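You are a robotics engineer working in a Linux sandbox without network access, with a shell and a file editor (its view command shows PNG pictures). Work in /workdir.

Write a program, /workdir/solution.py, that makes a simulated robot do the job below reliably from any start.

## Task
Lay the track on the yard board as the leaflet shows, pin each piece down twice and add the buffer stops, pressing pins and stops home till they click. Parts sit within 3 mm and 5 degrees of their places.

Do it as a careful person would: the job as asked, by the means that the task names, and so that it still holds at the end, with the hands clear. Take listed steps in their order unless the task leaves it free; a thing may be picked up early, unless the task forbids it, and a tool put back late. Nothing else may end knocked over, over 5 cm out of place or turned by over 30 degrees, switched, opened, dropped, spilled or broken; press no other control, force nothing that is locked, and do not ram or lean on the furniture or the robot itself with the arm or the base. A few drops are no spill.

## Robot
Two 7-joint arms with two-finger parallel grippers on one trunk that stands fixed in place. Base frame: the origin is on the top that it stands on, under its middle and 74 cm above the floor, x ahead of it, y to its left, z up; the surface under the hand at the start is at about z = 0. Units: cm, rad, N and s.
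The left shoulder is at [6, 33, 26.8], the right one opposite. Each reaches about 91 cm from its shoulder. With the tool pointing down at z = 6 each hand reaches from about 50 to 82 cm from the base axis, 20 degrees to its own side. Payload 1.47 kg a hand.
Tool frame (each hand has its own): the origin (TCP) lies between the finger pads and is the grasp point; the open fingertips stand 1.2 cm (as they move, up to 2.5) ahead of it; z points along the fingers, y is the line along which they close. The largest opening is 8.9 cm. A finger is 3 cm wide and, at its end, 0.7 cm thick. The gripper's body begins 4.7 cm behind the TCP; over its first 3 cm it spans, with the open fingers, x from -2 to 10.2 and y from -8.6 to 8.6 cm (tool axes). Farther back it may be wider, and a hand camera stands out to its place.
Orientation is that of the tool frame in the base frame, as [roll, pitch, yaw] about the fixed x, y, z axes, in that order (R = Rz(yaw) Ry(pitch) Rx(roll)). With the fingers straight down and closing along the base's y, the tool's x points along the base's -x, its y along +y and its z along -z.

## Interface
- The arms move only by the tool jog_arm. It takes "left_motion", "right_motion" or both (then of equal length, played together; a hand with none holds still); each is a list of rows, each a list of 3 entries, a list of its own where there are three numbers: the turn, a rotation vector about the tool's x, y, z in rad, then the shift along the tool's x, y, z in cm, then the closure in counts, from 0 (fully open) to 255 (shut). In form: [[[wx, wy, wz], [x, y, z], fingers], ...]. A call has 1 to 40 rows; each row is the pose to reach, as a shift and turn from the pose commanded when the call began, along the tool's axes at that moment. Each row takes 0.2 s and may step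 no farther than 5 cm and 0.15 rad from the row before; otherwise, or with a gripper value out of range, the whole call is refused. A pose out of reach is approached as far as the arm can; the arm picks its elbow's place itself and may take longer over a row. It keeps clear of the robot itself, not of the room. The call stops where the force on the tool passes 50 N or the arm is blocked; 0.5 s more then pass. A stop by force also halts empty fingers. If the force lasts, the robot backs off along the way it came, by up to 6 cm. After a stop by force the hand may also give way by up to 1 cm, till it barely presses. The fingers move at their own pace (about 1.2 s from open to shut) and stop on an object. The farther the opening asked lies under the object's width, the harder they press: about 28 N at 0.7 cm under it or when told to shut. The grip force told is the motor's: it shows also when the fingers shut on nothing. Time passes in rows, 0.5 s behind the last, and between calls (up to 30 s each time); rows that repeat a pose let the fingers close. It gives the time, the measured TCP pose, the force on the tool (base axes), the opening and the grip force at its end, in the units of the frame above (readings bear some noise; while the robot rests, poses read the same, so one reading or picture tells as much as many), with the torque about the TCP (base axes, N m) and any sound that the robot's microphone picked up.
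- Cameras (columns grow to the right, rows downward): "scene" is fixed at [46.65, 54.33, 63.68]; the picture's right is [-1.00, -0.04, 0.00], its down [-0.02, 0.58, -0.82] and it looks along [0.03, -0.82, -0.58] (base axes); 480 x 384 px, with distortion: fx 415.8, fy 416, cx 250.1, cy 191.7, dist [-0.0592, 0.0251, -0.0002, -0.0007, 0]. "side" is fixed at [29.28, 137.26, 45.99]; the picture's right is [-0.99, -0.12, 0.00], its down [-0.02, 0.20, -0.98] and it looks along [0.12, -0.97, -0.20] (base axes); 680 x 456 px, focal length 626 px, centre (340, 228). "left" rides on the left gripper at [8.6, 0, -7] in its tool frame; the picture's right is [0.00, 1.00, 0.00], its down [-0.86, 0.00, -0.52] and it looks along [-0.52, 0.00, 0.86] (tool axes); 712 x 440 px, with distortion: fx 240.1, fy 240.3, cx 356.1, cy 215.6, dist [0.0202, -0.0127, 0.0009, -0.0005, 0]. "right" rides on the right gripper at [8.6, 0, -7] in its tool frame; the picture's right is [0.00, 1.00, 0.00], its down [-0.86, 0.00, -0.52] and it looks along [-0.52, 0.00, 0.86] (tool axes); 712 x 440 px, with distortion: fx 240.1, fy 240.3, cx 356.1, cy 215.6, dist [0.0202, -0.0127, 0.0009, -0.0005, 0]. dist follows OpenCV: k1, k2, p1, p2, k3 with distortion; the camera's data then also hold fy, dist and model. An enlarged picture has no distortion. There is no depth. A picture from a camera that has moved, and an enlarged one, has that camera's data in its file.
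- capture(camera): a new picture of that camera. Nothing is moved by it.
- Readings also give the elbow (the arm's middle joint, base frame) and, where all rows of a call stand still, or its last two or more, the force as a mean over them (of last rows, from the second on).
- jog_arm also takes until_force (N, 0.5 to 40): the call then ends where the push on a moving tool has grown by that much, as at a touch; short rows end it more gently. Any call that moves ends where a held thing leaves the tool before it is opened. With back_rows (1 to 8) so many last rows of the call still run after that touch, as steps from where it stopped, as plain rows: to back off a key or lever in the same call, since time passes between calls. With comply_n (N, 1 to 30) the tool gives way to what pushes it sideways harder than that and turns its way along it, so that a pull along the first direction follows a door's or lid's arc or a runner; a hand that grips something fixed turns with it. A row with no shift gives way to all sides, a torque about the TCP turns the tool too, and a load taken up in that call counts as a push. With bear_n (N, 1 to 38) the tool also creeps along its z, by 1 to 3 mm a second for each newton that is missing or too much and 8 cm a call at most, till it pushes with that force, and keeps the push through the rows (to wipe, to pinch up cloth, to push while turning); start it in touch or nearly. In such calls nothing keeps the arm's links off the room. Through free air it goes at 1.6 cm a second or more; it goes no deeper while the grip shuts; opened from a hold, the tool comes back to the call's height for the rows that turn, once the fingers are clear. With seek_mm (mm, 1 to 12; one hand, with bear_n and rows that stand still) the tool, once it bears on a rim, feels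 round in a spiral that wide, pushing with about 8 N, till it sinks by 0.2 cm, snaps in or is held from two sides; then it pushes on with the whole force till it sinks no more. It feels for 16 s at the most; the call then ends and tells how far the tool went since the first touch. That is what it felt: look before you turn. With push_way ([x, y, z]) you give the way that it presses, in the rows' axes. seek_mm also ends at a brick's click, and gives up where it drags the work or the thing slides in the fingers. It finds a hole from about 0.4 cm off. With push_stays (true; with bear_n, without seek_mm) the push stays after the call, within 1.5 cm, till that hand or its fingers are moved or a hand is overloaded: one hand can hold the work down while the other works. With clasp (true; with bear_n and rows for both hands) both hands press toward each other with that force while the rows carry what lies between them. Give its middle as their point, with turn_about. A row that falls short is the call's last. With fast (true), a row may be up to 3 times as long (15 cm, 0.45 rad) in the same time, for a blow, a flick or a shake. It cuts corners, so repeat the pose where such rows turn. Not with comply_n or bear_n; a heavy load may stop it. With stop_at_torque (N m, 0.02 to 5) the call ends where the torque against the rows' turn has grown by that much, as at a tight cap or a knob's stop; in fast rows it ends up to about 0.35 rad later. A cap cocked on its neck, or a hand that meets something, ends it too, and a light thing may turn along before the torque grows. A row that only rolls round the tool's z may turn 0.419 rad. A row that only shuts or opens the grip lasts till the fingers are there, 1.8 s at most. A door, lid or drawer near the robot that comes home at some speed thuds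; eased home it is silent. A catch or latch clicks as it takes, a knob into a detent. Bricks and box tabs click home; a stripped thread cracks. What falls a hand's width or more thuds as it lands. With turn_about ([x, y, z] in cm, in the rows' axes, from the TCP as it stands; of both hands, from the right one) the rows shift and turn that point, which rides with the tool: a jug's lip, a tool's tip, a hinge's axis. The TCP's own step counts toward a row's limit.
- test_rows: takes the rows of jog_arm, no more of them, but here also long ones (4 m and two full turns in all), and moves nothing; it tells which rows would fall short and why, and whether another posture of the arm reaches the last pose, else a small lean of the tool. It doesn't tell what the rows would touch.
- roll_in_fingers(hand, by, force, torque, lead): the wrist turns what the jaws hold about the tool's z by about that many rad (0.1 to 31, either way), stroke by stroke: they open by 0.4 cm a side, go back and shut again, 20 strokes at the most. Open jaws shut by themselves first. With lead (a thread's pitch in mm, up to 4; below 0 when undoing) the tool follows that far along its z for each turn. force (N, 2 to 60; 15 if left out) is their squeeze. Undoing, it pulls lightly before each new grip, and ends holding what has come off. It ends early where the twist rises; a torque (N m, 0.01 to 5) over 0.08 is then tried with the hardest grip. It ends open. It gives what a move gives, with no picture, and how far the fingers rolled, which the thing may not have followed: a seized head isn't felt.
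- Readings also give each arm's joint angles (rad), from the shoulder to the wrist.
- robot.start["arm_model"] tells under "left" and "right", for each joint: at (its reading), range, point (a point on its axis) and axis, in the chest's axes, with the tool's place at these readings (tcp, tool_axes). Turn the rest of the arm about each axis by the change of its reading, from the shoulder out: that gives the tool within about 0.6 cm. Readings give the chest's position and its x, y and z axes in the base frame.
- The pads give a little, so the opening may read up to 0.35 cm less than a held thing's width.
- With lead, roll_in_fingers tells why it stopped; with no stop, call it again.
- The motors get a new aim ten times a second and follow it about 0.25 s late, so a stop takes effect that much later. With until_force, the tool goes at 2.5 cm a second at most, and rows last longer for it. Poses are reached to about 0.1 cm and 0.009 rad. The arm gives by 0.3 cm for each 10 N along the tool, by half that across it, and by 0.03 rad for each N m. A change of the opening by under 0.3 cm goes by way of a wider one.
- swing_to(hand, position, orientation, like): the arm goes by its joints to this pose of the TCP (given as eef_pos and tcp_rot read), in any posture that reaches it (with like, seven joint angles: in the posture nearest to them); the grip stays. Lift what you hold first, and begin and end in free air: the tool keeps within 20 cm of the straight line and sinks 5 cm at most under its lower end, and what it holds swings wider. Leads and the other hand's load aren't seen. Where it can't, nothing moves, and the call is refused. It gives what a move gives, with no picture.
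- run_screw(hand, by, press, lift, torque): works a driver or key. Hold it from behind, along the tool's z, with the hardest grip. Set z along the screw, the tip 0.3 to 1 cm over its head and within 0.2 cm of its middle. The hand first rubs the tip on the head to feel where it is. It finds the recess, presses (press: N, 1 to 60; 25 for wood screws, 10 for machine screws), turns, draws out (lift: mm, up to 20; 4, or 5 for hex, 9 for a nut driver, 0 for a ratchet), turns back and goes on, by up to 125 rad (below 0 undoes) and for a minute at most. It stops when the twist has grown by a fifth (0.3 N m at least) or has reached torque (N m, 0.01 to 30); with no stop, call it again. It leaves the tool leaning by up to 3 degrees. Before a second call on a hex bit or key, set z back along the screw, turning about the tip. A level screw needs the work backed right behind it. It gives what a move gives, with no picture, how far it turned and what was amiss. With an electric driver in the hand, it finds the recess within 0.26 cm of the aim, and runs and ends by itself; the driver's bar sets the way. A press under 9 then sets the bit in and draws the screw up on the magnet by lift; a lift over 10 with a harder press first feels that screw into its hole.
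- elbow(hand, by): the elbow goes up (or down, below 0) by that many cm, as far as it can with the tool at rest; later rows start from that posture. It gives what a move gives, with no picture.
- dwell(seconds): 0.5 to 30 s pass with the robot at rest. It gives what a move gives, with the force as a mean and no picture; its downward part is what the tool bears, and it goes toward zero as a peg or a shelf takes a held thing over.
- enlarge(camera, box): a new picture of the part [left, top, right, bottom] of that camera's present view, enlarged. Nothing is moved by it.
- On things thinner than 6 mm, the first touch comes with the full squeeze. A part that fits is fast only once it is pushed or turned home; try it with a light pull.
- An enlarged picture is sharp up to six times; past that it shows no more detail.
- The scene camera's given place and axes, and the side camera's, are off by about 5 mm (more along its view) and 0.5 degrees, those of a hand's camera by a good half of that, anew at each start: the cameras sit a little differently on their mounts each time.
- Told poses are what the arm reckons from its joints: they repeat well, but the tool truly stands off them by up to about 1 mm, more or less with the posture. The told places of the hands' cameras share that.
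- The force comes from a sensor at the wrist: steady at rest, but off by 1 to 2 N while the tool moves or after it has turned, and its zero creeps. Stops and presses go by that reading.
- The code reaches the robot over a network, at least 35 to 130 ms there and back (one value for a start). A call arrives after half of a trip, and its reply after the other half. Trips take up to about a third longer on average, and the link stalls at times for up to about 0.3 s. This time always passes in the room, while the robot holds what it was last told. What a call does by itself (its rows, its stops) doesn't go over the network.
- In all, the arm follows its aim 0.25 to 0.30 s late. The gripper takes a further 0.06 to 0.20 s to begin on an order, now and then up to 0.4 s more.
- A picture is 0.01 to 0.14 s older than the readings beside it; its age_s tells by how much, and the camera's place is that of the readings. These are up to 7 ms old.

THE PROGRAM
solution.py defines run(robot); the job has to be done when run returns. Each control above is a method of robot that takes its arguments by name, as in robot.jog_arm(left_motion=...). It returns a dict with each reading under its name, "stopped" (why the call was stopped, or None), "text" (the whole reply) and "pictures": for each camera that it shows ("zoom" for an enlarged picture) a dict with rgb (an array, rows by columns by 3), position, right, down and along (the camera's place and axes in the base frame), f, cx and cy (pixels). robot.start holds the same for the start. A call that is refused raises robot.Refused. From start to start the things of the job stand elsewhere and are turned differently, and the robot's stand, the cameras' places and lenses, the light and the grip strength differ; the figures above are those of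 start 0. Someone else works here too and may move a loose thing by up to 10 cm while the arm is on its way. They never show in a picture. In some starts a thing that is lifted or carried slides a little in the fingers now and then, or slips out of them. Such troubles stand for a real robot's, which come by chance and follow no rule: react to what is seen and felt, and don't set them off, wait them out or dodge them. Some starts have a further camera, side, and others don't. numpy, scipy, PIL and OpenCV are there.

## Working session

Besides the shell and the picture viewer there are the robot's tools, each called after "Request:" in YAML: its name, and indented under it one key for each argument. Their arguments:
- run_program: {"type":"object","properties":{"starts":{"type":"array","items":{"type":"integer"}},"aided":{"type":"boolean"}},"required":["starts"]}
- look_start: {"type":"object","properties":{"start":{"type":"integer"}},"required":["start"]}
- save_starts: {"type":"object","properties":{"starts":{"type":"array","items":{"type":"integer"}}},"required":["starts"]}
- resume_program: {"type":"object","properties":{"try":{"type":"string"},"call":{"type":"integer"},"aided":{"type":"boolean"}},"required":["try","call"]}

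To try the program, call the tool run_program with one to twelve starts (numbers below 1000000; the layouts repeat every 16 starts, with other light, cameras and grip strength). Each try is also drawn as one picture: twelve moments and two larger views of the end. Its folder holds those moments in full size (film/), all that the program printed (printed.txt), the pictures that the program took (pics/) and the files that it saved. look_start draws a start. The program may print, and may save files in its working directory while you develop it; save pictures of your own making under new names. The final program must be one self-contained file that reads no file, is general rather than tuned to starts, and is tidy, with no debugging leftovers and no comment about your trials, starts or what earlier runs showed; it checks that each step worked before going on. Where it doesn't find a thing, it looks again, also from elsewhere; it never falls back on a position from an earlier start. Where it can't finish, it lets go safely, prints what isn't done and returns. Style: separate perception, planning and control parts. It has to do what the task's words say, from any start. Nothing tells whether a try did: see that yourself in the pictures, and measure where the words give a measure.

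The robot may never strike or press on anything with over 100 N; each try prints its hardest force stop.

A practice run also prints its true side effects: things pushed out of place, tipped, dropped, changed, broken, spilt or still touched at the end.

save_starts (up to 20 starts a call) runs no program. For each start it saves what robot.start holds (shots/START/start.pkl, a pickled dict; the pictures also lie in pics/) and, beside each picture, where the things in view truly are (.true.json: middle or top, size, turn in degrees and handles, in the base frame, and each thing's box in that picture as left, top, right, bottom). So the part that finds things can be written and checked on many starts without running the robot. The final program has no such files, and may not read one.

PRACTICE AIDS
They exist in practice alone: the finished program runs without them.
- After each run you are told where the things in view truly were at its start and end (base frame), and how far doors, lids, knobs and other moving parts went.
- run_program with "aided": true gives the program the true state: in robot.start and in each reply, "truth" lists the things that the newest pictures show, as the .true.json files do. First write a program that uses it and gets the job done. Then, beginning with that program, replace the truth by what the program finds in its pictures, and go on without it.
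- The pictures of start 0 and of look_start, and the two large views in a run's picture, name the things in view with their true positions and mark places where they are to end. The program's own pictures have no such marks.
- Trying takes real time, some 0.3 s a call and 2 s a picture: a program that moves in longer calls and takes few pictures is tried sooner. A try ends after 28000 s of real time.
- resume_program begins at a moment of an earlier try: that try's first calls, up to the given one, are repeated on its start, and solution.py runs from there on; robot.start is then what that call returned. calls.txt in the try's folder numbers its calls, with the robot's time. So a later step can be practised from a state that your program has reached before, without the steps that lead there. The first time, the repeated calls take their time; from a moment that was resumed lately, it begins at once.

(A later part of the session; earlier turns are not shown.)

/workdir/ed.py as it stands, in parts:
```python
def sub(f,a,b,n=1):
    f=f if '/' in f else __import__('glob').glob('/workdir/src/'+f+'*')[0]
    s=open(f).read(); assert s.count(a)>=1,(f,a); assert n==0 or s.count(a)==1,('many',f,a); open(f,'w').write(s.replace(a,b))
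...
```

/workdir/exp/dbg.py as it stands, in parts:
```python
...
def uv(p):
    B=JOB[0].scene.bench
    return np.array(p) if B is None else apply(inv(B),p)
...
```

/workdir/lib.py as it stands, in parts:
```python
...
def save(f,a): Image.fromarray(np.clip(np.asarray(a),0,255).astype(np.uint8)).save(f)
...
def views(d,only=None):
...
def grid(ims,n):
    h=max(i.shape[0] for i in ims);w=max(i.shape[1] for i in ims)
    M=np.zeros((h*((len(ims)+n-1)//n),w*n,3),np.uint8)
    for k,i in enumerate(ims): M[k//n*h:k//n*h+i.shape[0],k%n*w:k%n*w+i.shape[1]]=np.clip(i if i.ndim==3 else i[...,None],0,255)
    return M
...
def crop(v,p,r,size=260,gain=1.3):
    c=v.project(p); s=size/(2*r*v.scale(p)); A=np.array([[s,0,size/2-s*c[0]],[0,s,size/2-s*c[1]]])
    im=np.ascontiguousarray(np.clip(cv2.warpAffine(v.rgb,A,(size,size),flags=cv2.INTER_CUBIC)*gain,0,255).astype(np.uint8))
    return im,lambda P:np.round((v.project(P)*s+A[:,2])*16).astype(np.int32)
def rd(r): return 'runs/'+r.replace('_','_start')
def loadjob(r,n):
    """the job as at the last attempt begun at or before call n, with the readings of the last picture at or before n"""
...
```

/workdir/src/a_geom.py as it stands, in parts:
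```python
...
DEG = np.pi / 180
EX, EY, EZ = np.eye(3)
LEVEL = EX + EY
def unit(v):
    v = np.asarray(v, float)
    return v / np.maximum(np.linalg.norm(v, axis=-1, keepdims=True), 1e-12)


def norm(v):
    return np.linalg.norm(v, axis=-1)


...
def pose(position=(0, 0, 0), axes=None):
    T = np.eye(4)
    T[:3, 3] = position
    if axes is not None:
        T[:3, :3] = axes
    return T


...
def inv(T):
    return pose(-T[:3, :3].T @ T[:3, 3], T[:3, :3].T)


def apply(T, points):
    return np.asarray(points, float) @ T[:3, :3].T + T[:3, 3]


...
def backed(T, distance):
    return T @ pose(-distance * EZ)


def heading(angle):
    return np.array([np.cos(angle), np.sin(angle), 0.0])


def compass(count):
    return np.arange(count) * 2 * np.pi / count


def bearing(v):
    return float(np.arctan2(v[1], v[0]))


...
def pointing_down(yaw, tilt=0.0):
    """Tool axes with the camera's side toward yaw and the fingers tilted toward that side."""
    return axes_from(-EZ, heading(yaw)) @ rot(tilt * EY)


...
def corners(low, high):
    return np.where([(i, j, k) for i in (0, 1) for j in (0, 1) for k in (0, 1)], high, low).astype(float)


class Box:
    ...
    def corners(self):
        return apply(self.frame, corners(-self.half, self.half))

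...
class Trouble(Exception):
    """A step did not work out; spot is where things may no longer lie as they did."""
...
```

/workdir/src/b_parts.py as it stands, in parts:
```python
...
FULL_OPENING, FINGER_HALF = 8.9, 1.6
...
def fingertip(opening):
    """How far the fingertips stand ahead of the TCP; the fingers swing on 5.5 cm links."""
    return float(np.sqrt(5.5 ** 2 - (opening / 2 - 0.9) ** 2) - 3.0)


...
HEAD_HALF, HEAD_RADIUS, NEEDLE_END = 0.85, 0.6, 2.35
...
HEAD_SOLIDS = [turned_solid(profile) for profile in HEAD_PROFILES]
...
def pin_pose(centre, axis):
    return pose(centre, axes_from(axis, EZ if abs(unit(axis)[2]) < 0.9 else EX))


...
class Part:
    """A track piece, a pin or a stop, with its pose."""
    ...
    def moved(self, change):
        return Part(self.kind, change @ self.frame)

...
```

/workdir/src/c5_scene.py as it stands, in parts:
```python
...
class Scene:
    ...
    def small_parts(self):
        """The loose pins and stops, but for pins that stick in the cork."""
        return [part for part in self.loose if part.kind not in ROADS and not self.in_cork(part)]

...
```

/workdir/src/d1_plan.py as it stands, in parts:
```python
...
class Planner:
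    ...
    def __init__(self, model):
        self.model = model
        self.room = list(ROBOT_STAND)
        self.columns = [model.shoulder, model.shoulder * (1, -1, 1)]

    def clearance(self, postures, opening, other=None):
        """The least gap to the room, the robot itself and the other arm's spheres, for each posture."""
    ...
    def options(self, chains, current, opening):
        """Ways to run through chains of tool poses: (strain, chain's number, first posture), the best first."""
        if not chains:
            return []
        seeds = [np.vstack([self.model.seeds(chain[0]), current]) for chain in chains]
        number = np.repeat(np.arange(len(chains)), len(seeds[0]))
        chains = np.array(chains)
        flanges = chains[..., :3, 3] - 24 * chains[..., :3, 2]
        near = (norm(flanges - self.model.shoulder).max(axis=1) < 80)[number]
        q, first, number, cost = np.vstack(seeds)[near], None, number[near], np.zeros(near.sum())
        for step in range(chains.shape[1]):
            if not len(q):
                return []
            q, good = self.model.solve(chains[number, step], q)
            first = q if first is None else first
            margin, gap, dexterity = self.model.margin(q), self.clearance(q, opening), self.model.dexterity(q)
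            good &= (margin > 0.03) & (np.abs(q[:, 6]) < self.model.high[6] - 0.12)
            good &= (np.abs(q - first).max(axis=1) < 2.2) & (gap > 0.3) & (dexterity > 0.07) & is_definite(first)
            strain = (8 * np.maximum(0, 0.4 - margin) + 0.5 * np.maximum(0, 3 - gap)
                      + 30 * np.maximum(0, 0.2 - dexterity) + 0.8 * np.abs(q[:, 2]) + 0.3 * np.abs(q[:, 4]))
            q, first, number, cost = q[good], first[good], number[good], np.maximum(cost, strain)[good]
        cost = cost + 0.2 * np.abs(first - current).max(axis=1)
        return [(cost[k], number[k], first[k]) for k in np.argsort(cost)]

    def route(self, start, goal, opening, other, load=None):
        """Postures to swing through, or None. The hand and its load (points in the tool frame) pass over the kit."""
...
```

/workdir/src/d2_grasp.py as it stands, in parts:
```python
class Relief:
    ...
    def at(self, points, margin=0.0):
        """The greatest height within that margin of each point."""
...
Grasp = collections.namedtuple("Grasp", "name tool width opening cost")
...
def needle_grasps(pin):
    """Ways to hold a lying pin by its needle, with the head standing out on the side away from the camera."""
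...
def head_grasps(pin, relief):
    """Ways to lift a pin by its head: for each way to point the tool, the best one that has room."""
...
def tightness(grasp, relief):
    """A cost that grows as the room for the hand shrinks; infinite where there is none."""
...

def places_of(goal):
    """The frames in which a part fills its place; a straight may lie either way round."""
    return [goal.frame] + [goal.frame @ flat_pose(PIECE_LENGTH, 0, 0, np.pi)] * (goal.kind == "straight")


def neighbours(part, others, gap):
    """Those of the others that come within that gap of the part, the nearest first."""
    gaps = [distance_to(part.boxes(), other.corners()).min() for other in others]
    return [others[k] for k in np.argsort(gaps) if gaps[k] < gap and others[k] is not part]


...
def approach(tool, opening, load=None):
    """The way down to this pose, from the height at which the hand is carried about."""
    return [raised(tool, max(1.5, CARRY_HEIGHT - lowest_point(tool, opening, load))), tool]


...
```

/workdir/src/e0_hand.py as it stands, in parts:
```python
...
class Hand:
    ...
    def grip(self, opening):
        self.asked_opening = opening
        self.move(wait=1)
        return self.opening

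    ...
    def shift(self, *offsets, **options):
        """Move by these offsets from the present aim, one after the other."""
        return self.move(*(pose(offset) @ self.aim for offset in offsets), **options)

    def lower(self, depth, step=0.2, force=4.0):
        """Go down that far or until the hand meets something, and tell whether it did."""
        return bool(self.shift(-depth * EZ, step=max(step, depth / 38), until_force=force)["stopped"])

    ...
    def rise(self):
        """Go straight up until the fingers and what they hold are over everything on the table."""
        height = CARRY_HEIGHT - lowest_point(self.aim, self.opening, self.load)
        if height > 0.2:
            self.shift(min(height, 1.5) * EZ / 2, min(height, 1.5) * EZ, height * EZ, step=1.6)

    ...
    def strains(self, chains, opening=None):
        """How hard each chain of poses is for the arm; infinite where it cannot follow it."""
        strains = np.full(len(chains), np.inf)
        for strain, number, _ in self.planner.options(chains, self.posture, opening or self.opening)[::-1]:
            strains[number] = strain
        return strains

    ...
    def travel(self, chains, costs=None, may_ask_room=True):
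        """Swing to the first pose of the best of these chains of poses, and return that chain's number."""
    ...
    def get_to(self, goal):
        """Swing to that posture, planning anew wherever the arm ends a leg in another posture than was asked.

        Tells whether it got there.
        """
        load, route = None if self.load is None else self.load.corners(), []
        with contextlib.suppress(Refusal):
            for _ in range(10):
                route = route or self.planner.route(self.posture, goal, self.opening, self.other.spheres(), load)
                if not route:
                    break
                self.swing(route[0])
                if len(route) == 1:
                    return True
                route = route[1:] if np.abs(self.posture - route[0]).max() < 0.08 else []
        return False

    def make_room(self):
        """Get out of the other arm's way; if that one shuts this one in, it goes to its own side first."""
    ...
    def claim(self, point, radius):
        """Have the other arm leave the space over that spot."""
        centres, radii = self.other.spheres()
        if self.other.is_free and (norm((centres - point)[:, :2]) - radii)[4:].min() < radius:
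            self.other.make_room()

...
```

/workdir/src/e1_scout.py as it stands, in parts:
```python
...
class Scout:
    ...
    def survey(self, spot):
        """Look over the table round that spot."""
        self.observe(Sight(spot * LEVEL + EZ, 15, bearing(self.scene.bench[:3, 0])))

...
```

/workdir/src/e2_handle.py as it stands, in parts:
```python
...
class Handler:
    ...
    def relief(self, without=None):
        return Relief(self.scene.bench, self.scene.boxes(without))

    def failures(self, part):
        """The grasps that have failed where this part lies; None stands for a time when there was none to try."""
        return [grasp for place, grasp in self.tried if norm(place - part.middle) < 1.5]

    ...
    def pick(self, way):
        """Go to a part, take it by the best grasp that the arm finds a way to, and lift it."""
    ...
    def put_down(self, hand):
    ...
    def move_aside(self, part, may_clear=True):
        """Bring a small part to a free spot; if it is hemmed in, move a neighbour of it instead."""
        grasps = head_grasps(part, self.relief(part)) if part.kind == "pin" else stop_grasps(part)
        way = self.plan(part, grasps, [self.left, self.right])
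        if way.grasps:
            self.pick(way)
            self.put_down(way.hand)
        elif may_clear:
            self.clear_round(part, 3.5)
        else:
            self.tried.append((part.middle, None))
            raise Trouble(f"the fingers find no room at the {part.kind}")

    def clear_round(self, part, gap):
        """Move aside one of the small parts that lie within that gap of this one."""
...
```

View /workdir/runs/034_start65/film.png

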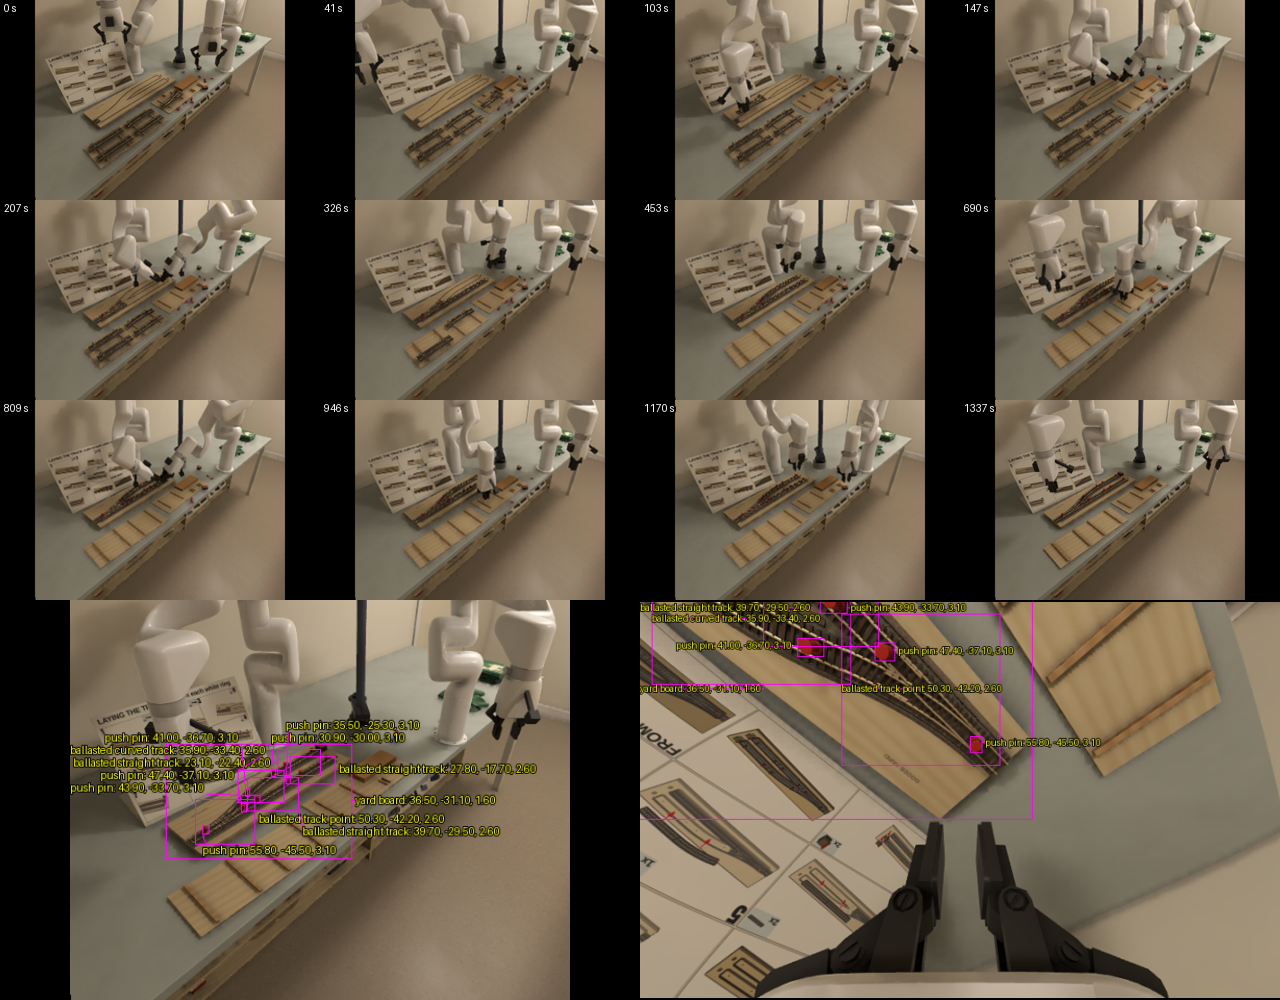

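```bash
cd /workdir && W=200 ./lg 034_71 484 520 | head -70; ./show 034_71 486 492 0.5
```

```text
# 484 jog r t760 [21.61 -2.99  6.62] F [ 1.2  0.8 -1.6] w 1.15 uf stopped in row 3 (right hand): the force on the tool changed by as much as was asked; the commanded pose now lies on the row's line, a
# 485 jog r t763 [21.72 -2.83  5.75] F [-0.2  0.8  0.5] w 1.15 uf stopped in row 10 (right hand): the force on the tool changed by as much as was asked; the commanded pose now lies on the row's line, 
# 486 jog r t764 [21.71 -2.82  5.75] F [-0.1 -0.4 -0.2] w 2.32   
# 487 jog r t766 [21.68 -2.87  8.7 ] F [-0.1 -0.1 -0.1] w 2.32   
STEP 11 call 487
> attempt  pin(68.76,8.62,3.80|0,-90)
> find  
> inspect  pin(26.39,-9.68,0.60|-15,0) left
> observe  [26.4 -9.7  0.6] r5 left pin(26.39,-9.68,0.60|-15,0)
# 488 swi r t768 [-8.22 -0.82 19.98] F [-0.5 -0.1 -0.2] w 2.32   
# 489 swi l t771 [ 32.02 -16.24  11.2 ] F [-0.2  0.2  0.6] w 1.87   
# 490 pic l
# 491 jog l t773 [ 21.55 -16.35  11.22] F [0.3 0.1 0.4] w 1.87   
# 492 pic l
PAIR 490 492 x [35.81, -16.16, 0.6] 5 cpu0.6 pin(31.99,-8.87,0.60|-180,0) pin(26.43,-9.73,0.60|-15,0) doubts tray 
> move_aside  pin(26.43,-9.73,0.60|-15,0)
> clear_round  pin(26.43,-9.73,0.60|-15,0) 3.50
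> inspect  pin(31.99,-8.87,0.60|-180,0)
> observe  [32.  -8.9  0.6] r5 None pin(31.99,-8.87,0.60|-180,0)
# 493 swi l t776 [ 61.11 -47.34  20.01] F [ 0.4 -0.1  0.4] w 1.87   
# 494 swi r t780 [40.02 -7.04 10.8 ] F [ 0.1 -0.1 -0.2] w 2.32   
# 495 pic r
# 496 jog r t782 [ 36.02 -16.64  10.79] F [-0.6  0.  -0.2] w 2.32   
# 497 pic r
PAIR 495 497 x [31.28, -12.76, 0.6] 5 cpu0.8 pin(31.88,-8.89,0.60|-179,0) doubts tray 
> move_aside  pin(31.88,-8.89,0.60|-179,0)
> pick  Way(4.2 pin(31.88,-8.89,0.60|-179,0) left [('move', np.float64(3.1), np.float64(3.2))])
# 498 swi r t787 [-8.26 -0.75 20.04] F [ 0.  -0.1  0.9] w 2.32   
# 499 swi l t789 [31.83 -8.82  8.57] F [-0.1  0.1 -0.3] w 1.87   
# 500 jog l t791 [31.88 -8.85  4.02] F [ 0.5  0.2 -0.3] w 3.08 uf  
# 501 pic l
# 502 jog l t793 [31.88 -8.84  3.21] F [0.1 0.1 0. ] w 3.08 uf  
# 503 jog l t795 [31.89 -8.85  3.2 ] F [ 0.1 -0.1 -0.2] w 1.73   
# 504 jog l t796 [31.87 -8.92  9.35] F [-0.2  0.   0.4] w 1.73   
> put_down  left
# 505 swi l t798 [ 46.21 -13.3    9.34] F [ 0.   0.  -0.1] w 1.73   
# 506 jog l t801 [ 46.14 -13.29   4.2 ] F [ 0.1  0.1 -0.1] w 1.73 uf  
# 507 jog l t804 [ 46.14 -13.31   3.22] F [ 0.3 -0.2  0.3] w 1.73 uf stopped in row 9 (left hand): the force on the tool changed by as much as was asked; the commanded pose now lies on the row's line,
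# 508 jog l t806 [ 46.15 -13.31   3.21] F [ 0.2 -0.2  0.1] w 2.92   
# 509 jog l t807 [ 46.2  -13.28   8.7 ] F [-0.1  0.  -0.1] w 2.92   
STEP 11 call 509
> attempt  pin(68.76,8.62,3.80|0,-90)
> find  
> inspect  pin(46.13,-13.35,0.62|165,0) left
> observe  [ 46.1 -13.4   0.6] r5 left pin(46.13,-13.35,0.62|165,0)
# 510 swi l t809 [ 48.84 -21.67  11.18] F [-0.4 -0.5 -0.1] w 2.92   
# 511 pic l
# 512 jog l t811 [ 39.18 -17.72  11.32] F [ 0.3  0.  -0.2] w 2.92   
# 513 pic l
PAIR 511 513 x [24.46, 0.41, 0.62] 5 cpu0.1 pin(46.15,-13.30,0.60|165,0) doubts tray 
> pick  Way(1.1 pin(46.15,-13.30,0.60|165,0) left [('needle', 1.5, 0.0)])
# 514 swi l t815 [ 43.58 -12.64   8.77] F [ 0.1 -0.3 -0.3] w 2.92   
# 515 jog l t818 [ 43.68 -12.67   4.13] F [-0.1  0.   0.3] w 1.51 uf  
# 516 jog l t818 [ 43.49 -12.67   4.15] F [0.  0.1 0. ] w 1.51   
# 517 jog l t819 [ 43.59 -12.59   4.03] F [ 0.1 -0.2  0.1] w 1.51   
# 518 pic l
# 519 jog l t823 [ 43.64 -12.59   2.53] F [-0.5  0.6  0.7] w 1.51 uf stopped in row 8 (left hand): the force on the tool changed by as much as was asked; the commanded pose now lies on the row's line,
# 520 jog l t824 [ 43.61 -12.59   2.53] F [-0.4  0.2  0.3] w 1.51   
```

```bash
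cd /workdir && cat src/b_parts.py src/c5_scene.py
```

```text
# ======================================================================================
# The shapes of the gripper and of the kit
# ======================================================================================

FULL_OPENING, FINGER_HALF = 8.9, 1.6
CAMERA_PLACE = np.array([8.625, 0, -7])
TOLD_MOUNT = pose(CAMERA_PLACE, axes_from((-0.518, 0, 0.8554), EY))


def fingertip(opening):
    """How far the fingertips stand ahead of the TCP; the fingers swing on 5.5 cm links."""
    return float(np.sqrt(5.5 ** 2 - (opening / 2 - 0.9) ** 2) - 3.0)


# The board's frame lies on the table under its middle, x toward the buffer stops.
BOARD_TOP = 2.1
BOARD_HALF = np.array([28.5, 8.0])
CURVE_RADIUS, CURVE_ANGLE = 43.8, 22.5 * DEG
PIECE_LENGTH = CURVE_RADIUS * np.sin(CURVE_ANGLE)
ROAD_OFFSET = CURVE_RADIUS * (1 - np.cos(CURVE_ANGLE))
TRACK_START = -26.2
TRACK_WIDTH, RAILS_WIDTH, TRACK_HEIGHT, RING_HEIGHT = 3.3, 1.9, 1.1, 0.85
RING_SHARES = np.array([2.5, 14.5]) / 17
SOCKETS = np.array([[26.2, ROAD_OFFSET, BOARD_TOP], [26.2, -ROAD_OFFSET, BOARD_TOP]])


def road(bend, shares, offset=0.0):
    """Points beside the middle line of a road that starts along x and bends left (1), right (-1) or not."""
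    shares = np.asarray(shares, float)
    if not bend:
        return np.stack([PIECE_LENGTH * shares, offset + 0 * shares, 0 * shares], axis=-1)
    angle, radius = CURVE_ANGLE * shares, CURVE_RADIUS - bend * offset
    return np.stack([radius * np.sin(angle), bend * (CURVE_RADIUS - radius * np.cos(angle)), 0 * angle], axis=-1)


# A piece's frame lies on its underside where its roads start; the rings sit on the first road.
ROADS = {"straight": (0,), "curve": (-1,), "point": (0, 1)}


def rings_of(kind):
    return road(ROADS[kind][0], RING_SHARES) + RING_HEIGHT * EZ


LAYOUT = [("point", flat_pose(TRACK_START, -ROAD_OFFSET, BOARD_TOP, 0)),
          ("straight", flat_pose(TRACK_START + PIECE_LENGTH, -ROAD_OFFSET, BOARD_TOP, 0)),
          ("straight", flat_pose(TRACK_START + 2 * PIECE_LENGTH, -ROAD_OFFSET, BOARD_TOP, 0)),
          ("curve", flat_pose(TRACK_START + PIECE_LENGTH, 0, BOARD_TOP, CURVE_ANGLE)),
          ("straight", flat_pose(TRACK_START + 2 * PIECE_LENGTH, ROAD_OFFSET, BOARD_TOP, 0))]
HOLES = np.vstack([apply(place, rings_of(kind) * LEVEL) for kind, place in LAYOUT])


# A pin's frame lies in the middle of its head, z toward the needle. Profiles are (z, radius).
HEAD_HALF, HEAD_RADIUS, NEEDLE_END = 0.85, 0.6, 2.35
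HEAD_GRIP = 0.48  # how far down the head the fingertips may reach without meeting the rails
HEAD_PROFILES = [[(-0.85, 0.54), (-0.81, 0.595), (-0.62, 0.595), (-0.51, 0.43)], [(-0.7, 0.43), (0.7, 0.43)],
                 [(0.49, 0.43), (0.67, 0.595), (0.82, 0.595), (0.85, 0.54)]]


def turned_solid(profile):
    return np.array([radius * heading(angle) + z * EZ for z, radius in profile for angle in compass(28)])


HEAD_SOLIDS = [turned_solid(profile) for profile in HEAD_PROFILES]
HEAD_FACE = turned_solid([(HEAD_HALF, 0.54)])


def pin_pose(centre, axis):
    return pose(centre, axes_from(axis, EZ if abs(unit(axis)[2]) < 0.9 else EX))


# A buffer stop's frame lies under its peg, x away from the red beam.
PEG_LENGTH, STOP_WIDTH = 0.6, 3.2
BEAM_MIDDLE = np.array([-1.275, 0, 2.6])
BEAM = BEAM_MIDDLE + corners((-0.25, -1.6, -0.25), (0.25, 1.6, 0.25))
STOP_BODY = corners((-1.15, -1.57, PEG_LENGTH), (1.15, 1.57, 2.33))
STOP_BALLAST = np.array([(-0.7, -1.41, 2.35), (0.98, -1.41, 2.35), (0.98, 1.41, 2.35), (-0.7, 1.41, 2.35)])

# The frame of the tray with the cork block lies on the table under the block's middle.
TRAY_TOP, BATTEN_TOP, CORK_TOP = 0.6, 1.3, 2.4
CORK_HALF = np.array([8.8, 3.3])
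CORK_HOLES = np.array([(x, y, CORK_TOP) for x in np.arange(-2, 3) * 3.7 for y in (-1.8, 1.8)])
TRAY_BLOCKS = ([((-29.0, -10.2, 0), (10.0, 3.8, TRAY_TOP)), ((*-CORK_HALF, 0), (*CORK_HALF, CORK_TOP))]
               + [((x - 0.3, -8.9, 0), (x + 0.3, -5.8, 1.2)) for x in (-4.8, -3.1, 3.2, 4.9)]
               + [((x - 0.4, -8.2, 0), (x + 0.4, 1.8, BATTEN_TOP)) for x in (-25.3, -14.25)])
# What lies under a straight or a curve as it comes: its share of a tray, and two battens.
BED_BLOCKS = ([((-9.7, -3.5, 0), (9.7, 3.5, TRAY_TOP))]
              + [((x - 0.4, -3.5, 0), (x + 0.4, 3.5, BATTEN_TOP)) for x in (-5.5, 5.5)])


def road_blocks(bend):
    middles = road(bend, np.arange(1, 8, 2) / 8)
    half = np.array([PIECE_LENGTH / 8 + 0.1 * abs(bend), TRACK_WIDTH / 2, 0])
    return [Box(flat_pose(*middle, bend * CURVE_ANGLE * (2 * k + 1) / 8), -half, half + TRACK_HEIGHT * EZ)
            for k, middle in enumerate(middles)]


BLOCKS = {kind: [box for bend in bends for box in road_blocks(bend)] for kind, bends in ROADS.items()}
BLOCKS["pin"] = [Box(pose(), (-HEAD_RADIUS, -HEAD_RADIUS, -HEAD_HALF), (HEAD_RADIUS, HEAD_RADIUS, HEAD_HALF)),
                 Box(pose(), (-0.1, -0.1, HEAD_HALF), (0.1, 0.1, NEEDLE_END))]
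BLOCKS["stop"] = [Box(pose(), (-1.5, -1.6, PEG_LENGTH), (1.2, 1.6, 2.85)), Box(pose(), (-0.5, -0.7, 0), (0.5, 0.7, 0.6))]
MIDDLES = {"pin": np.zeros(3), "stop": 2 * EZ, **{kind: rings_of(kind).mean(axis=0) for kind in ROADS}}


class Part:
    """A track piece, a pin or a stop, with its pose."""

    def __init__(self, kind, frame):
        self.kind, self.frame = kind, frame
        self.middle = apply(frame, MIDDLES[kind])

    def moved(self, change):
        return Part(self.kind, change @ self.frame)

    def boxes(self):
        return [Box(self.frame @ box.frame, -box.half, box.half) for box in BLOCKS[self.kind]]

    def corners(self):
        return np.vstack([box.corners() for box in self.boxes()])


# The leaflet's steps in their order, each as the part in its place on the board.
PIECES = [Part(kind, place) for kind, place in LAYOUT]
PINS = [Part("pin", pin_pose(hole + (RING_HEIGHT + HEAD_HALF) * EZ, -EZ)) for hole in HOLES]
STOPS = [Part("stop", pose(socket - PEG_LENGTH * EZ)) for socket in SOCKETS]
STEPS = PIECES[:1] + PINS[:2] + PIECES[1:] + PINS[2:] + STOPS


def pins_of(piece):
    first = 2 * PIECES.index(piece)
    return PINS[first:first + 2]


def shows(view, part, least=0.5, screens=()):
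    """Whether the view shows the part in that pose, as far as the fingers and the screens (boxes) let it."""
    if part.kind in ROADS:
        rings = apply(part.frame, rings_of(part.kind))
        return all(find_ring(view, ring, 0.45) is not None for ring in rings[in_sight(view, rings, 12)])
    if part.kind == "pin":
        points = apply(part.frame, turned_solid([(z, 0.38) for z in np.linspace(-0.75, 0.75, 7)]))
    else:
        points = apply(part.frame, BEAM_MIDDLE + grid_points((0.2, 1.5), 0.1) + 0.2 * EZ)
    lines = points[:, None] + np.linspace(0.6, 4, 18)[:, None] * unit(view.eye - part.middle)
    points = points[in_sight(view, points, 2) & (distance_to(screens, lines).min(axis=1) > 0.1)]
    return len(points) < 12 or sample(np.float32(red_mask(view, 0.12)), view.project(points)).mean() >= least


def pin_slide(view, pin):
    """How far the lower rim of a pin between the fingers shows from where it should, in cm."""
    toward_eye = unit(np.cross(np.cross(pin[:3, 2], view.eye - pin[:3, 3]), pin[:3, 2]))
    rim = apply(pin, 0.82 * EZ) + HEAD_RADIUS * toward_eye
    sideways = np.cross(pin[:3, 2], toward_eye)
    steps = np.arange(-60, 121) * 0.01
    line = rim + np.outer(steps, np.cross(unit(view.eye - rim), sideways))
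    pixels = view.project(line + np.linspace(-0.2, 0.2, 9)[:, None, None] * sideways)
    red = sample(np.float32(red_mask(view)), pixels).mean(axis=0) > 0.4
    return steps[np.cumsum(red - 0.4).argmax()]


def find_held_pin(views, guess):
    """The pose of a pin that the other hand holds out, near the guess."""
    outlines = [max(red_patches(view, guess.middle), key=lambda outline: red_match(outline, guess), default=None)
                for view in views]
    if None not in outlines:
        pin = Part("pin", fit_pin(outlines, guess.frame)[0])
        near = norm(pin.middle - guess.middle) < 1.2 and angle_between(pin.frame[:3, 2], guess.frame[:3, 2]) < 15 * DEG
        if near and min(red_match(outline, pin) for outline in outlines) > 0.6:
            return pin
    raise Trouble("the pin does not sit well in the fingers")


def find_held_piece(views, guess):
    """The pose of a piece held level, from a view of each ring: the near one places it, the far one turns it."""
    rings = apply(guess.frame, rings_of(guess.kind))
    seen = [find_ring(view, ring, 1.1) for view, ring in zip(views, rings)]
    if any(place is None for place in seen):
        raise Trouble(f"the {guess.kind} has slid in the fingers")
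    near, far = np.argsort(norm(rings - views[0].eye))
    seen[far] = seen[near] + unit(seen[far] - seen[near]) * norm(rings[1] - rings[0])
    return guess.moved(flat_fit(rings, seen, 0))


def ring_error(piece, goal):
    """How far the piece's rings are from their places; heights are seen less well and count half."""
    rings, places = (apply(part.frame, rings_of(goal.kind)) for part in (piece, goal))
    orders = (1, -1) if goal.kind == "straight" else (1,)
    return min(norm((rings[::order] - places) * (1, 1, 0.5)).max() for order in orders)


def find_in_both(views, finder, guess):
    """A mark near the guess, where the rays to it from both views meet, or None."""
    seen = [finder(view, guess, 0.8) for view in views]
    if any(place is None for place in seen) or norm(seen[0] - seen[1]) > 0.25:
        return None
    return triangulate(views, [view.project(place) for view, place in zip(views, seen)])[0]


def settled(part):
    """The part set level on the nearest of the kit's surfaces, if it was seen nearly so."""
    def nearest(height, levels, within):
        level = min(levels, key=lambda level: abs(level - height))
        return level if abs(level - height) < within else height

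    frame, levels = part.frame.copy(), (0, TRAY_TOP, BOARD_TOP, CORK_TOP)
    if part.kind == "pin":
        if abs(frame[2, 2]) < 0.1:
            frame = pin_pose(frame[:3, 3], frame[:3, 2] * LEVEL)
            frame[2, 3] = nearest(frame[2, 3] - HEAD_RADIUS, levels, 0.25) + HEAD_RADIUS
        elif abs(frame[2, 2]) > np.cos(4 * DEG):
            frame = pin_pose(frame[:3, 3], frame[2, 2] * EZ)
    elif frame[2, 2] > np.cos(1.5 * DEG):
        height = nearest(part.middle[2] - MIDDLES[part.kind][2], (0, TRAY_TOP, BATTEN_TOP, BOARD_TOP), 0.3)
        frame = flat_pose(*frame[:2, 3], height, bearing(frame[:3, 0]))
    return Part(part.kind, frame)


class Scene:
    """What is known of the things on the table."""

    def __init__(self):
        self.board, self.bench, self.tray = None, None, None
        self.loose, self.doubts, self.beds = [], [], []
        self.done, self.measured = [], {}

    def open_steps(self):
        return [step for step in STEPS if step not in self.done]

    def small_parts(self):
        """The loose pins and stops, but for pins that stick in the cork."""
        return [part for part in self.loose if part.kind not in ROADS and not self.in_cork(part)]

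    def note_beds(self):
        """Take the place of the tray of straights and curves from the pieces that lie on it."""
        self.beds = [flat_pose(*part.middle[:2], 0, bearing(apply(part.frame, rings_of(part.kind)[1]) - part.middle))
                     for part in self.loose if part.kind in ("straight", "curve") and abs(part.frame[2, 3] - BATTEN_TOP) < 0.4]

    def goal(self, step):
        """The part of that step in its place: as measured from close by, or else by the board's pose."""
        return step.moved(self.measured.get(step, self.board))

    def fixtures(self):
        boxes = [Box(self.board, (*-BOARD_HALF, 0), (*BOARD_HALF, BOARD_TOP))]
        boxes += [Box(bed, low, high) for bed in self.beds for low, high in BED_BLOCKS]
        return boxes + [Box(self.tray, low, high) for low, high in TRAY_BLOCKS if self.tray is not None]

    def boxes(self, without=None):
        parts = [part for part in self.loose if part is not without] + [self.goal(step) for step in self.done]
        return self.fixtures() + [box for part in parts for box in part.boxes()]

    def is_pinned(self, piece):
        return any(pin in self.done for pin in pins_of(piece))

    def forget(self, part):
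        self.loose = [other for other in self.loose if other is not part]

    def follow(self, expected, seen):
        """The loose board creeps as it is pressed: move it as little as brings a mark on it to where that was seen."""
        arm, error = (expected - self.board[:3, 3]) * LEVEL, (seen - expected) * LEVEL
        spin = np.cross(arm, error) / (arm @ arm + BOARD_HALF @ BOARD_HALF / 3)
        change = pose(expected + error) @ turn(spin) @ pose(-expected)
        self.board = change @ self.board
        self.measured = {step: change @ board for step, board in self.measured.items()}

    def in_cork(self, part):
        """Whether it is a pin that stands at the height of the cork and near it, for the tray may have shifted."""
        def over(frame, half):
            return frame is not None and np.all(np.abs(apply(inv(frame), part.middle)[:2]) < half)

        upright = part.kind == "pin" and abs(part.frame[2, 2]) > 0.9 and part.middle[2] > CORK_TOP
        return upright and over(self.tray, CORK_HALF + 4) and not over(self.board, BOARD_HALF)

    def needle_sorted(self, part):
        """An upright pin points down only over a hole, and no needle reaches under the table."""
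        if part.kind != "pin":
            return part
        if abs(part.frame[2, 2]) > 0.9:
            over_hole = self.in_cork(part) or norm((apply(self.board, HOLES) - part.middle)[:, :2]).min() < 1
            wrong = over_hole == (part.frame[2, 2] > 0)
        else:
            wrong = apply(part.frame, NEEDLE_END * EZ)[2] < -0.4
        return Part("pin", pin_pose(part.middle, -part.frame[:3, 2])) if wrong else part

    def update(self, views, centre, radius):
        """Take in what two views show round that centre, and return the loose parts seen there."""
        def covered(part):
            size = {"pin": 1.1, "stop": 2.0}.get(part.kind, 0.8)
            middles = apply(part.frame, rings_of(part.kind)) if part.kind in ROADS else [part.middle]
            points = np.array([middle + size * heading(angle) for middle in middles for angle in compass(6)])
            return (norm(part.middle - centre) < 1.25 * radius and (part.kind not in ROADS or radius > 8)
                    and all(in_sight(view, points, 2).all() for view in views))

        def among(part, others):
            return any(other.kind == part.kind and norm(other.middle - part.middle) < 1 for other in others)

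        seen, doubts = find_red_parts(views, centre)
        if radius > 8:
            seen += find_pieces(views, centre, radius + 8)
        if radius > 12:
            tray = find_cork(views, centre, radius, self.bench)
            self.tray = self.tray if tray is None else tray
        for step in list(self.done):
            goal = self.goal(step)
            is_fast = self.is_pinned(step) if step in PIECES else among(goal, seen)
            if covered(goal) and not is_fast and not any(shows(view, goal) for view in views):
                self.done.remove(step)
        fitted = [self.goal(step) for step in self.done]
        seen = [settled(self.needle_sorted(part)) for part in seen if covered(part) and not among(part, fitted)]
        self.loose = [part for part in self.loose if not covered(part) and not among(part, seen)] + seen
        self.doubts = [point for point in self.doubts if norm(point - centre) > 0.8 * radius]
        self.doubts += [point for point in doubts if covered(Part("pin", pose(point)))
                        and all(norm(point - part.middle) > 1.6 for part in fitted)]
        return seen
```

```bash
cd /workdir && grep -v '^#' runs/034_start71/log.txt | awk '/STEP 14/{f=1} f' | cut -c1-200 | head -30; python3 - <<E
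from lib import *
j=loadjob('034_71',2000)
sc=j.scene
print([(p.kind,j.uv(p.middle)) for p in sc.loose])
T=inv(sc.bench)@sc.tray; print(T[:3,3],bearing(T[:3,0])/DEG)
pin=j.near(26.4,-9.7)
rel=j.handler.relief(pin)
g=head_grasps(pin,rel); print(len(g))
print([ (round(v,1),float(rel.at(j.xy(26.4,v,0)))) for v in np.arange(-12,-7.5,0.2)])
d=rd('034_71'); V=views(d,{490,492})
save('v/a.png',grid([crop(v,pin.middle,4,500)[0] for v in V.values()],2))
E
```

```text
STEP 14 call 655
> attempt  pin(50.21,-13.41,3.80|0,-90)
> find  
> inspect  pin(26.43,-9.73,0.60|-15,0) left
> observe  [26.4 -9.7  0.6] r5 left pin(26.43,-9.73,0.60|-15,0)
PAIR 658 660 x [35.82, -16.09, 0.6] 5 cpu0.3 pin(26.39,-9.71,0.60|-15,0) doubts tray 
> move_aside  pin(26.39,-9.71,0.60|-15,0)
> clear_round  pin(26.39,-9.71,0.60|-15,0) 3.50
!! 660 clear_round no hand can get at the pin
> recover  None
STEP 14 call 660
> attempt  pin(50.21,-13.41,3.80|0,-90)
> find  
> inspect  pin(26.39,-9.71,0.60|-15,0) left
> observe  [26.4 -9.7  0.6] r5 left pin(26.39,-9.71,0.60|-15,0)
PAIR 662 664 x [35.83, -16.12, 0.6] 5 cpu0.5 pin(26.42,-9.74,0.60|-15,0) doubts tray 
> move_aside  pin(26.42,-9.74,0.60|-15,0)
> clear_round  pin(26.42,-9.74,0.60|-15,0) 3.50
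!! 664 clear_round no hand can get at the pin
> recover  None
STEP 14 call 664
> attempt  pin(50.21,-13.41,3.80|0,-90)
> find  
> inspect  pin(26.42,-9.74,0.60|-15,0) left
> observe  [26.4 -9.7  0.6] r5 left pin(26.42,-9.74,0.60|-15,0)
PAIR 666 668 x [35.83, -16.09, 0.6] 5 cpu0.5 pin(26.40,-9.73,0.60|-15,0) doubts tray 
> move_aside  pin(26.40,-9.73,0.60|-15,0)
> clear_round  pin(26.40,-9.73,0.60|-15,0) 3.50
!! 668 clear_round no hand can get at the pin
> recover  None
[('stop', array([ 39.754, -21.126,   2.6  ])), ('stop', array([39.281, -7.074,  2.   ])), ('pin', array([26.431, -9.873,  0.6  ]))]
[ 31.131 -14.591  -0.   ] -0.06888656116162653
0
[(np.float64(-12.0), 2.4000000953674316), (np.float64(-11.8), 2.4000000953674316), (np.float64(-11.6), 2.4000000953674316), (np.float64(-11.4), 2.4000000953674316), (np.float64(-11.2), 0.6000000238418579), (np.float64(-11.0), 0.6000000238418579), (np.float64(-10.8), 0.6000000238418579), (np.float64(-10.6), 0.0), (np.float64(-10.4), 0.0), (np.float64(-10.2), 0.0), (np.float64(-10.0), 0.0), (np.float64(-9.8), 0.0), (np.float64(-9.6), 0.0), (np.float64(-9.4), 0.0), (np.float64(-9.2), 0.0), (np.float64(-9.0), 0.0), (np.float64(-8.8), 0.0), (np.float64(-8.6), 0.0), (np.float64(-8.4), 0.0), (np.float64(-8.2), 0.0), (np.float64(-8.0), 2.0999999046325684), (np.float64(-7.8), 2.0999999046325684), (np.float64(-7.6), 2.0999999046325684)]
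```

View /workdir/v/a.png

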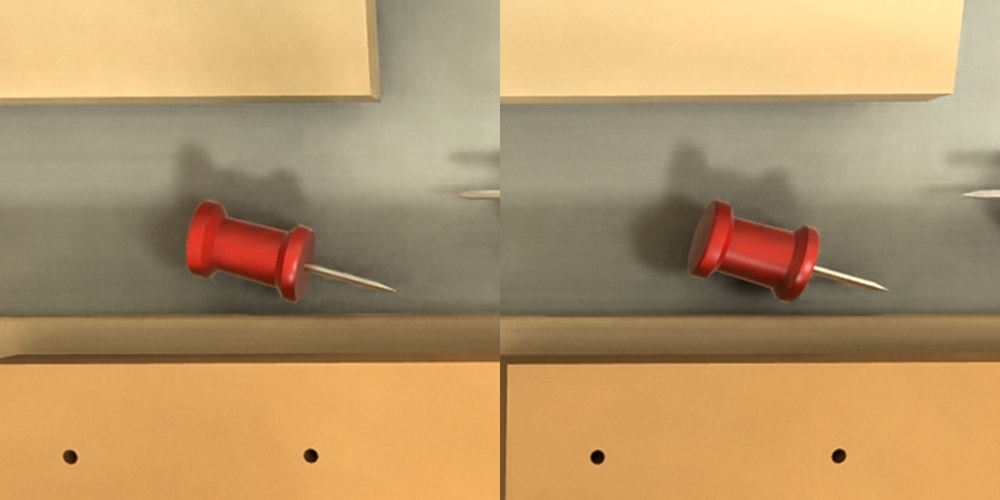

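```bash
cd /workdir && for d in runs/*_start7 runs/*_start23 runs/*_start39 runs/*_start55; do [ -f $d/log.txt ] && { echo $d $(cat $d/printed.txt | tr '\n' ' ' | cut -c1-100); grep -h 'pick.*pin(2[5-7]\...,-\(9\|10\)' $d/log.txt | cut -c1-150; }; done; grep -h 'pin(2[5-7]\...,-\(9\|10\)' runs/034_start71/log.txt | head -1 | grep -o 'pin(2[5-7][^)]*)'; ls exp
```

```text
runs/008_start7
pin(26.31,-9.96,0.60|-15,0)
_o.py
_resume.py
ba.py
base.py
base2.py
cal.py
corr.pkl
dbg.py
dbg_old.py
e1.py
e10.py
e11.py
e12.py
e13.py
e2.py
e3.py
e4.py
e5.py
e6.py
e7.py
e8.py
e9.py
mounts.pkl
ov.py
pf.py
s12.py
stop.npy
t1.py
t2.py
t3.py
t4.py
tb.py
```

```bash
cd /workdir && cat ed.py && python3 - <<'E'
from ed import *
sub('d2','''def places_of(goal):''','''def pushing_chains(part, bench, relief):
    """Ways for shut fingertips to come down behind a hemmed-in part and push it to where there is more room.

    Returns the chains of poses and their costs.
    """
    outline, level = part.corners() - part.middle, float(relief.at(part.middle))
    surround = np.array([radius * heading(angle) for radius in (1.2, 2, 2.8) for angle in compass(16)])
    chains, costs = [], []
    for angle, length in itertools.product(bearing(bench[:3, 0]) + compass(8), (3, 5, 7)):
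        way, side = heading(angle), heading(angle + np.pi / 2)
        shifts = np.outer(np.linspace(0, length, 2 * length), way)
        end = part.middle + shifts[-1]
        if relief.at(part.middle + shifts, 0.3).max() > level + 0.2 or apply(inv(bench), end)[1] < -24:
            continue
        crowding = np.maximum(relief.at(end + surround) - relief.at(end) - 0.7, 0).mean()
        for yaw, aside in itertools.product(compass(4), np.arange(-7, 8) * 0.1):
            axes = pointing_down(angle + yaw)
            half_along, half_aside = np.abs(np.array([way, side]) @ axes) @ (FINGER_HALF, 0.72, 0)
            tips = ((outline @ way).min() - half_along - 0.3) * way + aside * half_aside * side + (level + 0.8) * EZ
            tool = backed(pose(part.middle * LEVEL + tips, axes), fingertip(0))
            cost = max(tightness(Grasp("push", pose(shift) @ tool, 0, 0, 0), relief) for shift in shifts[::-2])
            if np.isfinite(cost + tightness(Grasp("push", tool, 0, 0, 0), relief)):
                chains.append([*approach(tool, 0), pose(shifts[-1]) @ tool])
                costs.append(cost + 20 * crowding + 0.2 * length + 2 * abs(aside))
    return chains, np.array(costs)


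def places_of(goal):''')
sub('e2','''        """Bring a small part to a free spot; if it is hemmed in, move a neighbour of it instead."""''','''        """Bring a small part to a free spot. If it is hemmed in, move a neighbour of it instead, or push it clear."""''')
sub('e2','''        if way.grasps:
            self.pick(way)
            self.put_down(way.hand)
        elif may_clear:
            self.clear_round(part, 3.5)
        else:
            self.tried.append((part.middle, None))
            raise Trouble(f"the fingers find no room at the {part.kind}")
''','''        if way.grasps and len(self.failures(part)) % 4 < 3:
            self.pick(way)
            self.put_down(way.hand)
        elif may_clear and neighbours(part, self.scene.small_parts(), 3.5):
            self.clear_round(part, 3.5)
        else:
            self.push_clear(part)

    def push_clear(self, part):
        chains, costs = pushing_chains(part, self.scene.bench, self.relief(part))
        costs += [2 * sum(norm(chain[1][:3, 3] - spot) < 0.05 for spot in self.used_spots) for chain in chains]
        self.tried.append((part.middle, None))
        if not chains:
            raise Trouble(f"the fingers find no room at the {part.kind}")
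        hand = min((self.left, self.right), key=lambda one: np.min(one.strains(chains) + costs))
        hand.claim(part.middle, 14)
        hand.grip(0)
        over, start, end = chains[hand.travel(chains, costs)]
        self.used_spots.append(start[:3, 3])
        if not hand.lower(over[2, 3] - start[2, 3], step=0.25, force=3) or hand.tool[2, 3] < start[2, 3] + 0.2:
            stroke = end[:3, 3] - start[:3, 3]
            hand.shift(stroke, step=0.25, until_force=3)
            hand.shift(-0.3 * unit(stroke))
        hand.rise()
        self.scout.survey(part.middle)
''')
sub('d1','''        self.columns = [model.shoulder, model.shoulder * (1, -1, 1)]
''','''        self.columns = [model.shoulder, model.shoulder * (1, -1, 1)]
        self.refused = collections.deque(maxlen=40)
''')
sub('d1','''        cost = cost + 0.2 * np.abs(first - current).max(axis=1)
''','''        cost += 0.2 * np.abs(first - current).max(axis=1)
        cost += np.minimum(sum(np.abs(first - posture)[:, :5].max(axis=1) < 0.35 for posture in self.refused), 8)
''')
sub('e0','''        with contextlib.suppress(Refusal):
            for _ in range(10):''','''        try:
            for _ in range(10):''')
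sub('e0','''                route = route[1:] if np.abs(self.posture - route[0]).max() < 0.08 else []
        return False''','''                route = route[1:] if np.abs(self.posture - route[0]).max() < 0.08 else []
        except Refusal:
            self.planner.refused.append(goal)
        return False''')
E
python3 - <<'E'
from lib import *
j=loadjob('034_71',2000)
sc=j.scene
pin=j.near(26.4,-9.7)
rel=j.handler.relief(pin)
t=time.time();ch,c=pushing_chains(pin,sc.bench,rel);print(len(ch),time.time()-t)
sl,sr=j.left.strains(ch),j.right.strains(ch)
for k in np.argsort(c)[:12]: print(round(c[k],1),j.uv(ch[k][1][:3,3]),j.uv(ch[k][2][:3,3]),round(bearing(ch[k][1][:3,0]@sc.bench[:3,:3])/DEG),sl[k].round(1),sr[k].round(1))
E
```

```text
def sub(f,a,b,n=1):
    f=f if '/' in f else __import__('glob').glob('/workdir/src/'+f+'*')[0]
    s=open(f).read(); assert s.count(a)>=1,(f,a); assert n==0 or s.count(a)==1,('many',f,a); open(f,'w').write(s.replace(a,b))
def redef(f,name,new):
    """replace the def (function or method) of that name"""
    import ast,glob
    f=glob.glob('/workdir/src/'+f+'*')[0]; s=open(f).read(); L=s.split('\n')
    N=[n for n in ast.walk(ast.parse(s)) if isinstance(n,(ast.FunctionDef,ast.ClassDef)) and n.name==name]; assert len(N)==1,(name,len(N))
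    n=N[0]; a=min([n.lineno]+[d.lineno for d in n.decorator_list])-1; b=n.end_lineno
    if not new.strip():
        while b<len(L)-1 and not L[b].strip() and (n.col_offset==0 or L[b+1].strip()): b+=1
        L[a:b]=[]
    else: L[a:b]=new.strip('\n').split('\n')
    open(f,'w').write('\n'.join(L))
48 0.30972909927368164
9.7 [30.622 -9.657  3.226] [23.622 -9.657  3.226] 180 0.4 0.3
9.7 [30.622 -9.657  3.226] [23.622 -9.657  3.226] 0 0.9 0.7
11.4 [30.622 -9.657  3.226] [25.622 -9.657  3.226] 0 0.9 0.7
11.4 [30.622 -9.657  3.226] [25.622 -9.657  3.226] 180 0.4 0.2
11.7 [23.552 -9.657  3.226] [28.552 -9.657  3.226] 180 0.4 0.2
11.7 [23.552 -9.657  3.226] [28.552 -9.657  3.226] 0 1.0 0.7
12.1 [23.552 -9.657  3.226] [30.552 -9.657  3.226] 180 0.4 0.2
12.1 [23.552 -9.657  3.226] [30.552 -9.657  3.226] 0 1.0 0.7
12.5 [23.552 -9.657  3.226] [26.552 -9.657  3.226] 0 1.0 0.7
12.5 [23.552 -9.657  3.226] [26.552 -9.657  3.226] 180 0.4 0.2
13.5 [30.622 -9.729  3.226] [23.622 -9.729  3.226] 0 0.9 0.7
13.5 [30.622 -9.729  3.226] [23.622 -9.729  3.226] 180 0.4 0.3
```

```bash
cd /workdir && python3 - <<'E'
from ed import *
sub('d2','''    outline, level = part.corners() - part.middle, float(relief.at(part.middle))
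''','''    height = min(relief.at(part.middle) + 0.8, part.middle[2] + 0.3)
    outline = part.corners()[part.corners()[:, 2] > height - 0.05] - part.middle
''')
sub('d2','relief.at(part.middle + shifts, 0.3).max() > level + 0.2','relief.at(part.middle + shifts, 0.3).max() > height - 0.6')
sub('d2','(level + 0.8) * EZ','height * EZ')
E
cat > /tmp/m.py <<'E'
import sys
sys.path.insert(0,'/workdir')
from lib import *
j=loadjob('034_71',2000)
sc=j.scene; sc.loose=[]
rel=j.handler.relief()
rng=np.random.default_rng(int(sys.argv[1]));n=0;bad=0
t=time.time()
while time.time()-t<200:
    u,v,a=rng.uniform(0,43),rng.uniform(-26,8),rng.uniform(0,360)
    p=j.xy(u,v,0); lv=float(rel.at(p)); p[2]=lv+0.6
    pin=Part('pin',pin_pose(p,sc.bench[:3,:3]@heading(a*DEG)))
    pts=apply(pin.frame,np.vstack([*HEAD_SOLIDS,NEEDLE_END*EZ,1.6*EZ]))
    if np.any(pts[:,2]<rel.at(pts)-0.02) or rel.at(apply(pin.frame,[[0,0,.7],[0,0,-.7]])).min()<lv-0.01: continue
    n+=1
    if any(np.isfinite(tightness(g,rel)) for g in needle_grasps(pin)): continue
    if head_grasps(pin,rel): continue
    bad+=1
    ch,c=pushing_chains(pin,sc.bench,rel)
    if ch:
        k=np.argmin(c); d=ch[k][2][:3,3]-ch[k][1][:3,3]; p2=pin.moved(pose(d))
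        print('%.1f %.1f %.1f %d'%(u,v,lv,a),'push',(d@sc.bench[:3,:3])[:2].round(1),'cost %.1f'%c[k],'then',len(head_grasps(p2,rel)))
    else: print('%.1f %.1f %.1f %d'%(u,v,lv,a),'NO PUSH')
print(n,bad)
E
python3 /tmp/m.py 0 > /tmp/m0 & python3 /tmp/m.py 1 > /tmp/m1; wait; cat /tmp/m0 /tmp/m1 | sort -n | head -70
```

```text
7.4 -9.2 0.0 238 push [ 3. -0.] cost 9.0 then 0
20.9 -9.5 0.0 25 push [-3.  0.] cost 8.7 then 11
20.9 -9.6 0.0 221 push [-3.  0.] cost 8.5 then 5
21.0 -9.6 0.0 347 push [-3.  0.] cost 8.5 then 11
22.0 -9.7 0.0 191 push [-3.  0.] cost 8.3 then 11
22.5 -9.7 0.0 194 push [-3.  0.] cost 8.5 then 11
22.7 -9.8 0.0 208 push [-3.  0.] cost 8.7 then 11
23.1 -9.7 0.0 141 push [-3.  0.] cost 8.3 then 5
24.2 -9.5 0.0 24 push [-5.  0.] cost 9.1 then 9
24.5 -8.8 0.0 169 NO PUSH
24.5 -8.9 0.0 1 NO PUSH
24.6 -9.3 0.0 176 push [7. 0.] cost 9.4 then 17
25.4 -8.9 0.0 13 NO PUSH
25.9 -9.3 0.0 15 push [5. 0.] cost 8.5 then 7
26.8 -9.1 0.0 13 push [5. 0.] cost 11.5 then 20
26.8 -9.2 0.0 305 push [5. 0.] cost 7.1 then 25
26.8 -9.3 0.0 186 push [5. 0.] cost 7.8 then 19
29.3 -9.4 0.0 178 push [ 3. -0.] cost 9.9 then 17
29.5 -8.8 0.0 162 NO PUSH
29.8 -9.4 0.0 340 push [ 3. -0.] cost 8.4 then 18
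2211 11
2399 9
```

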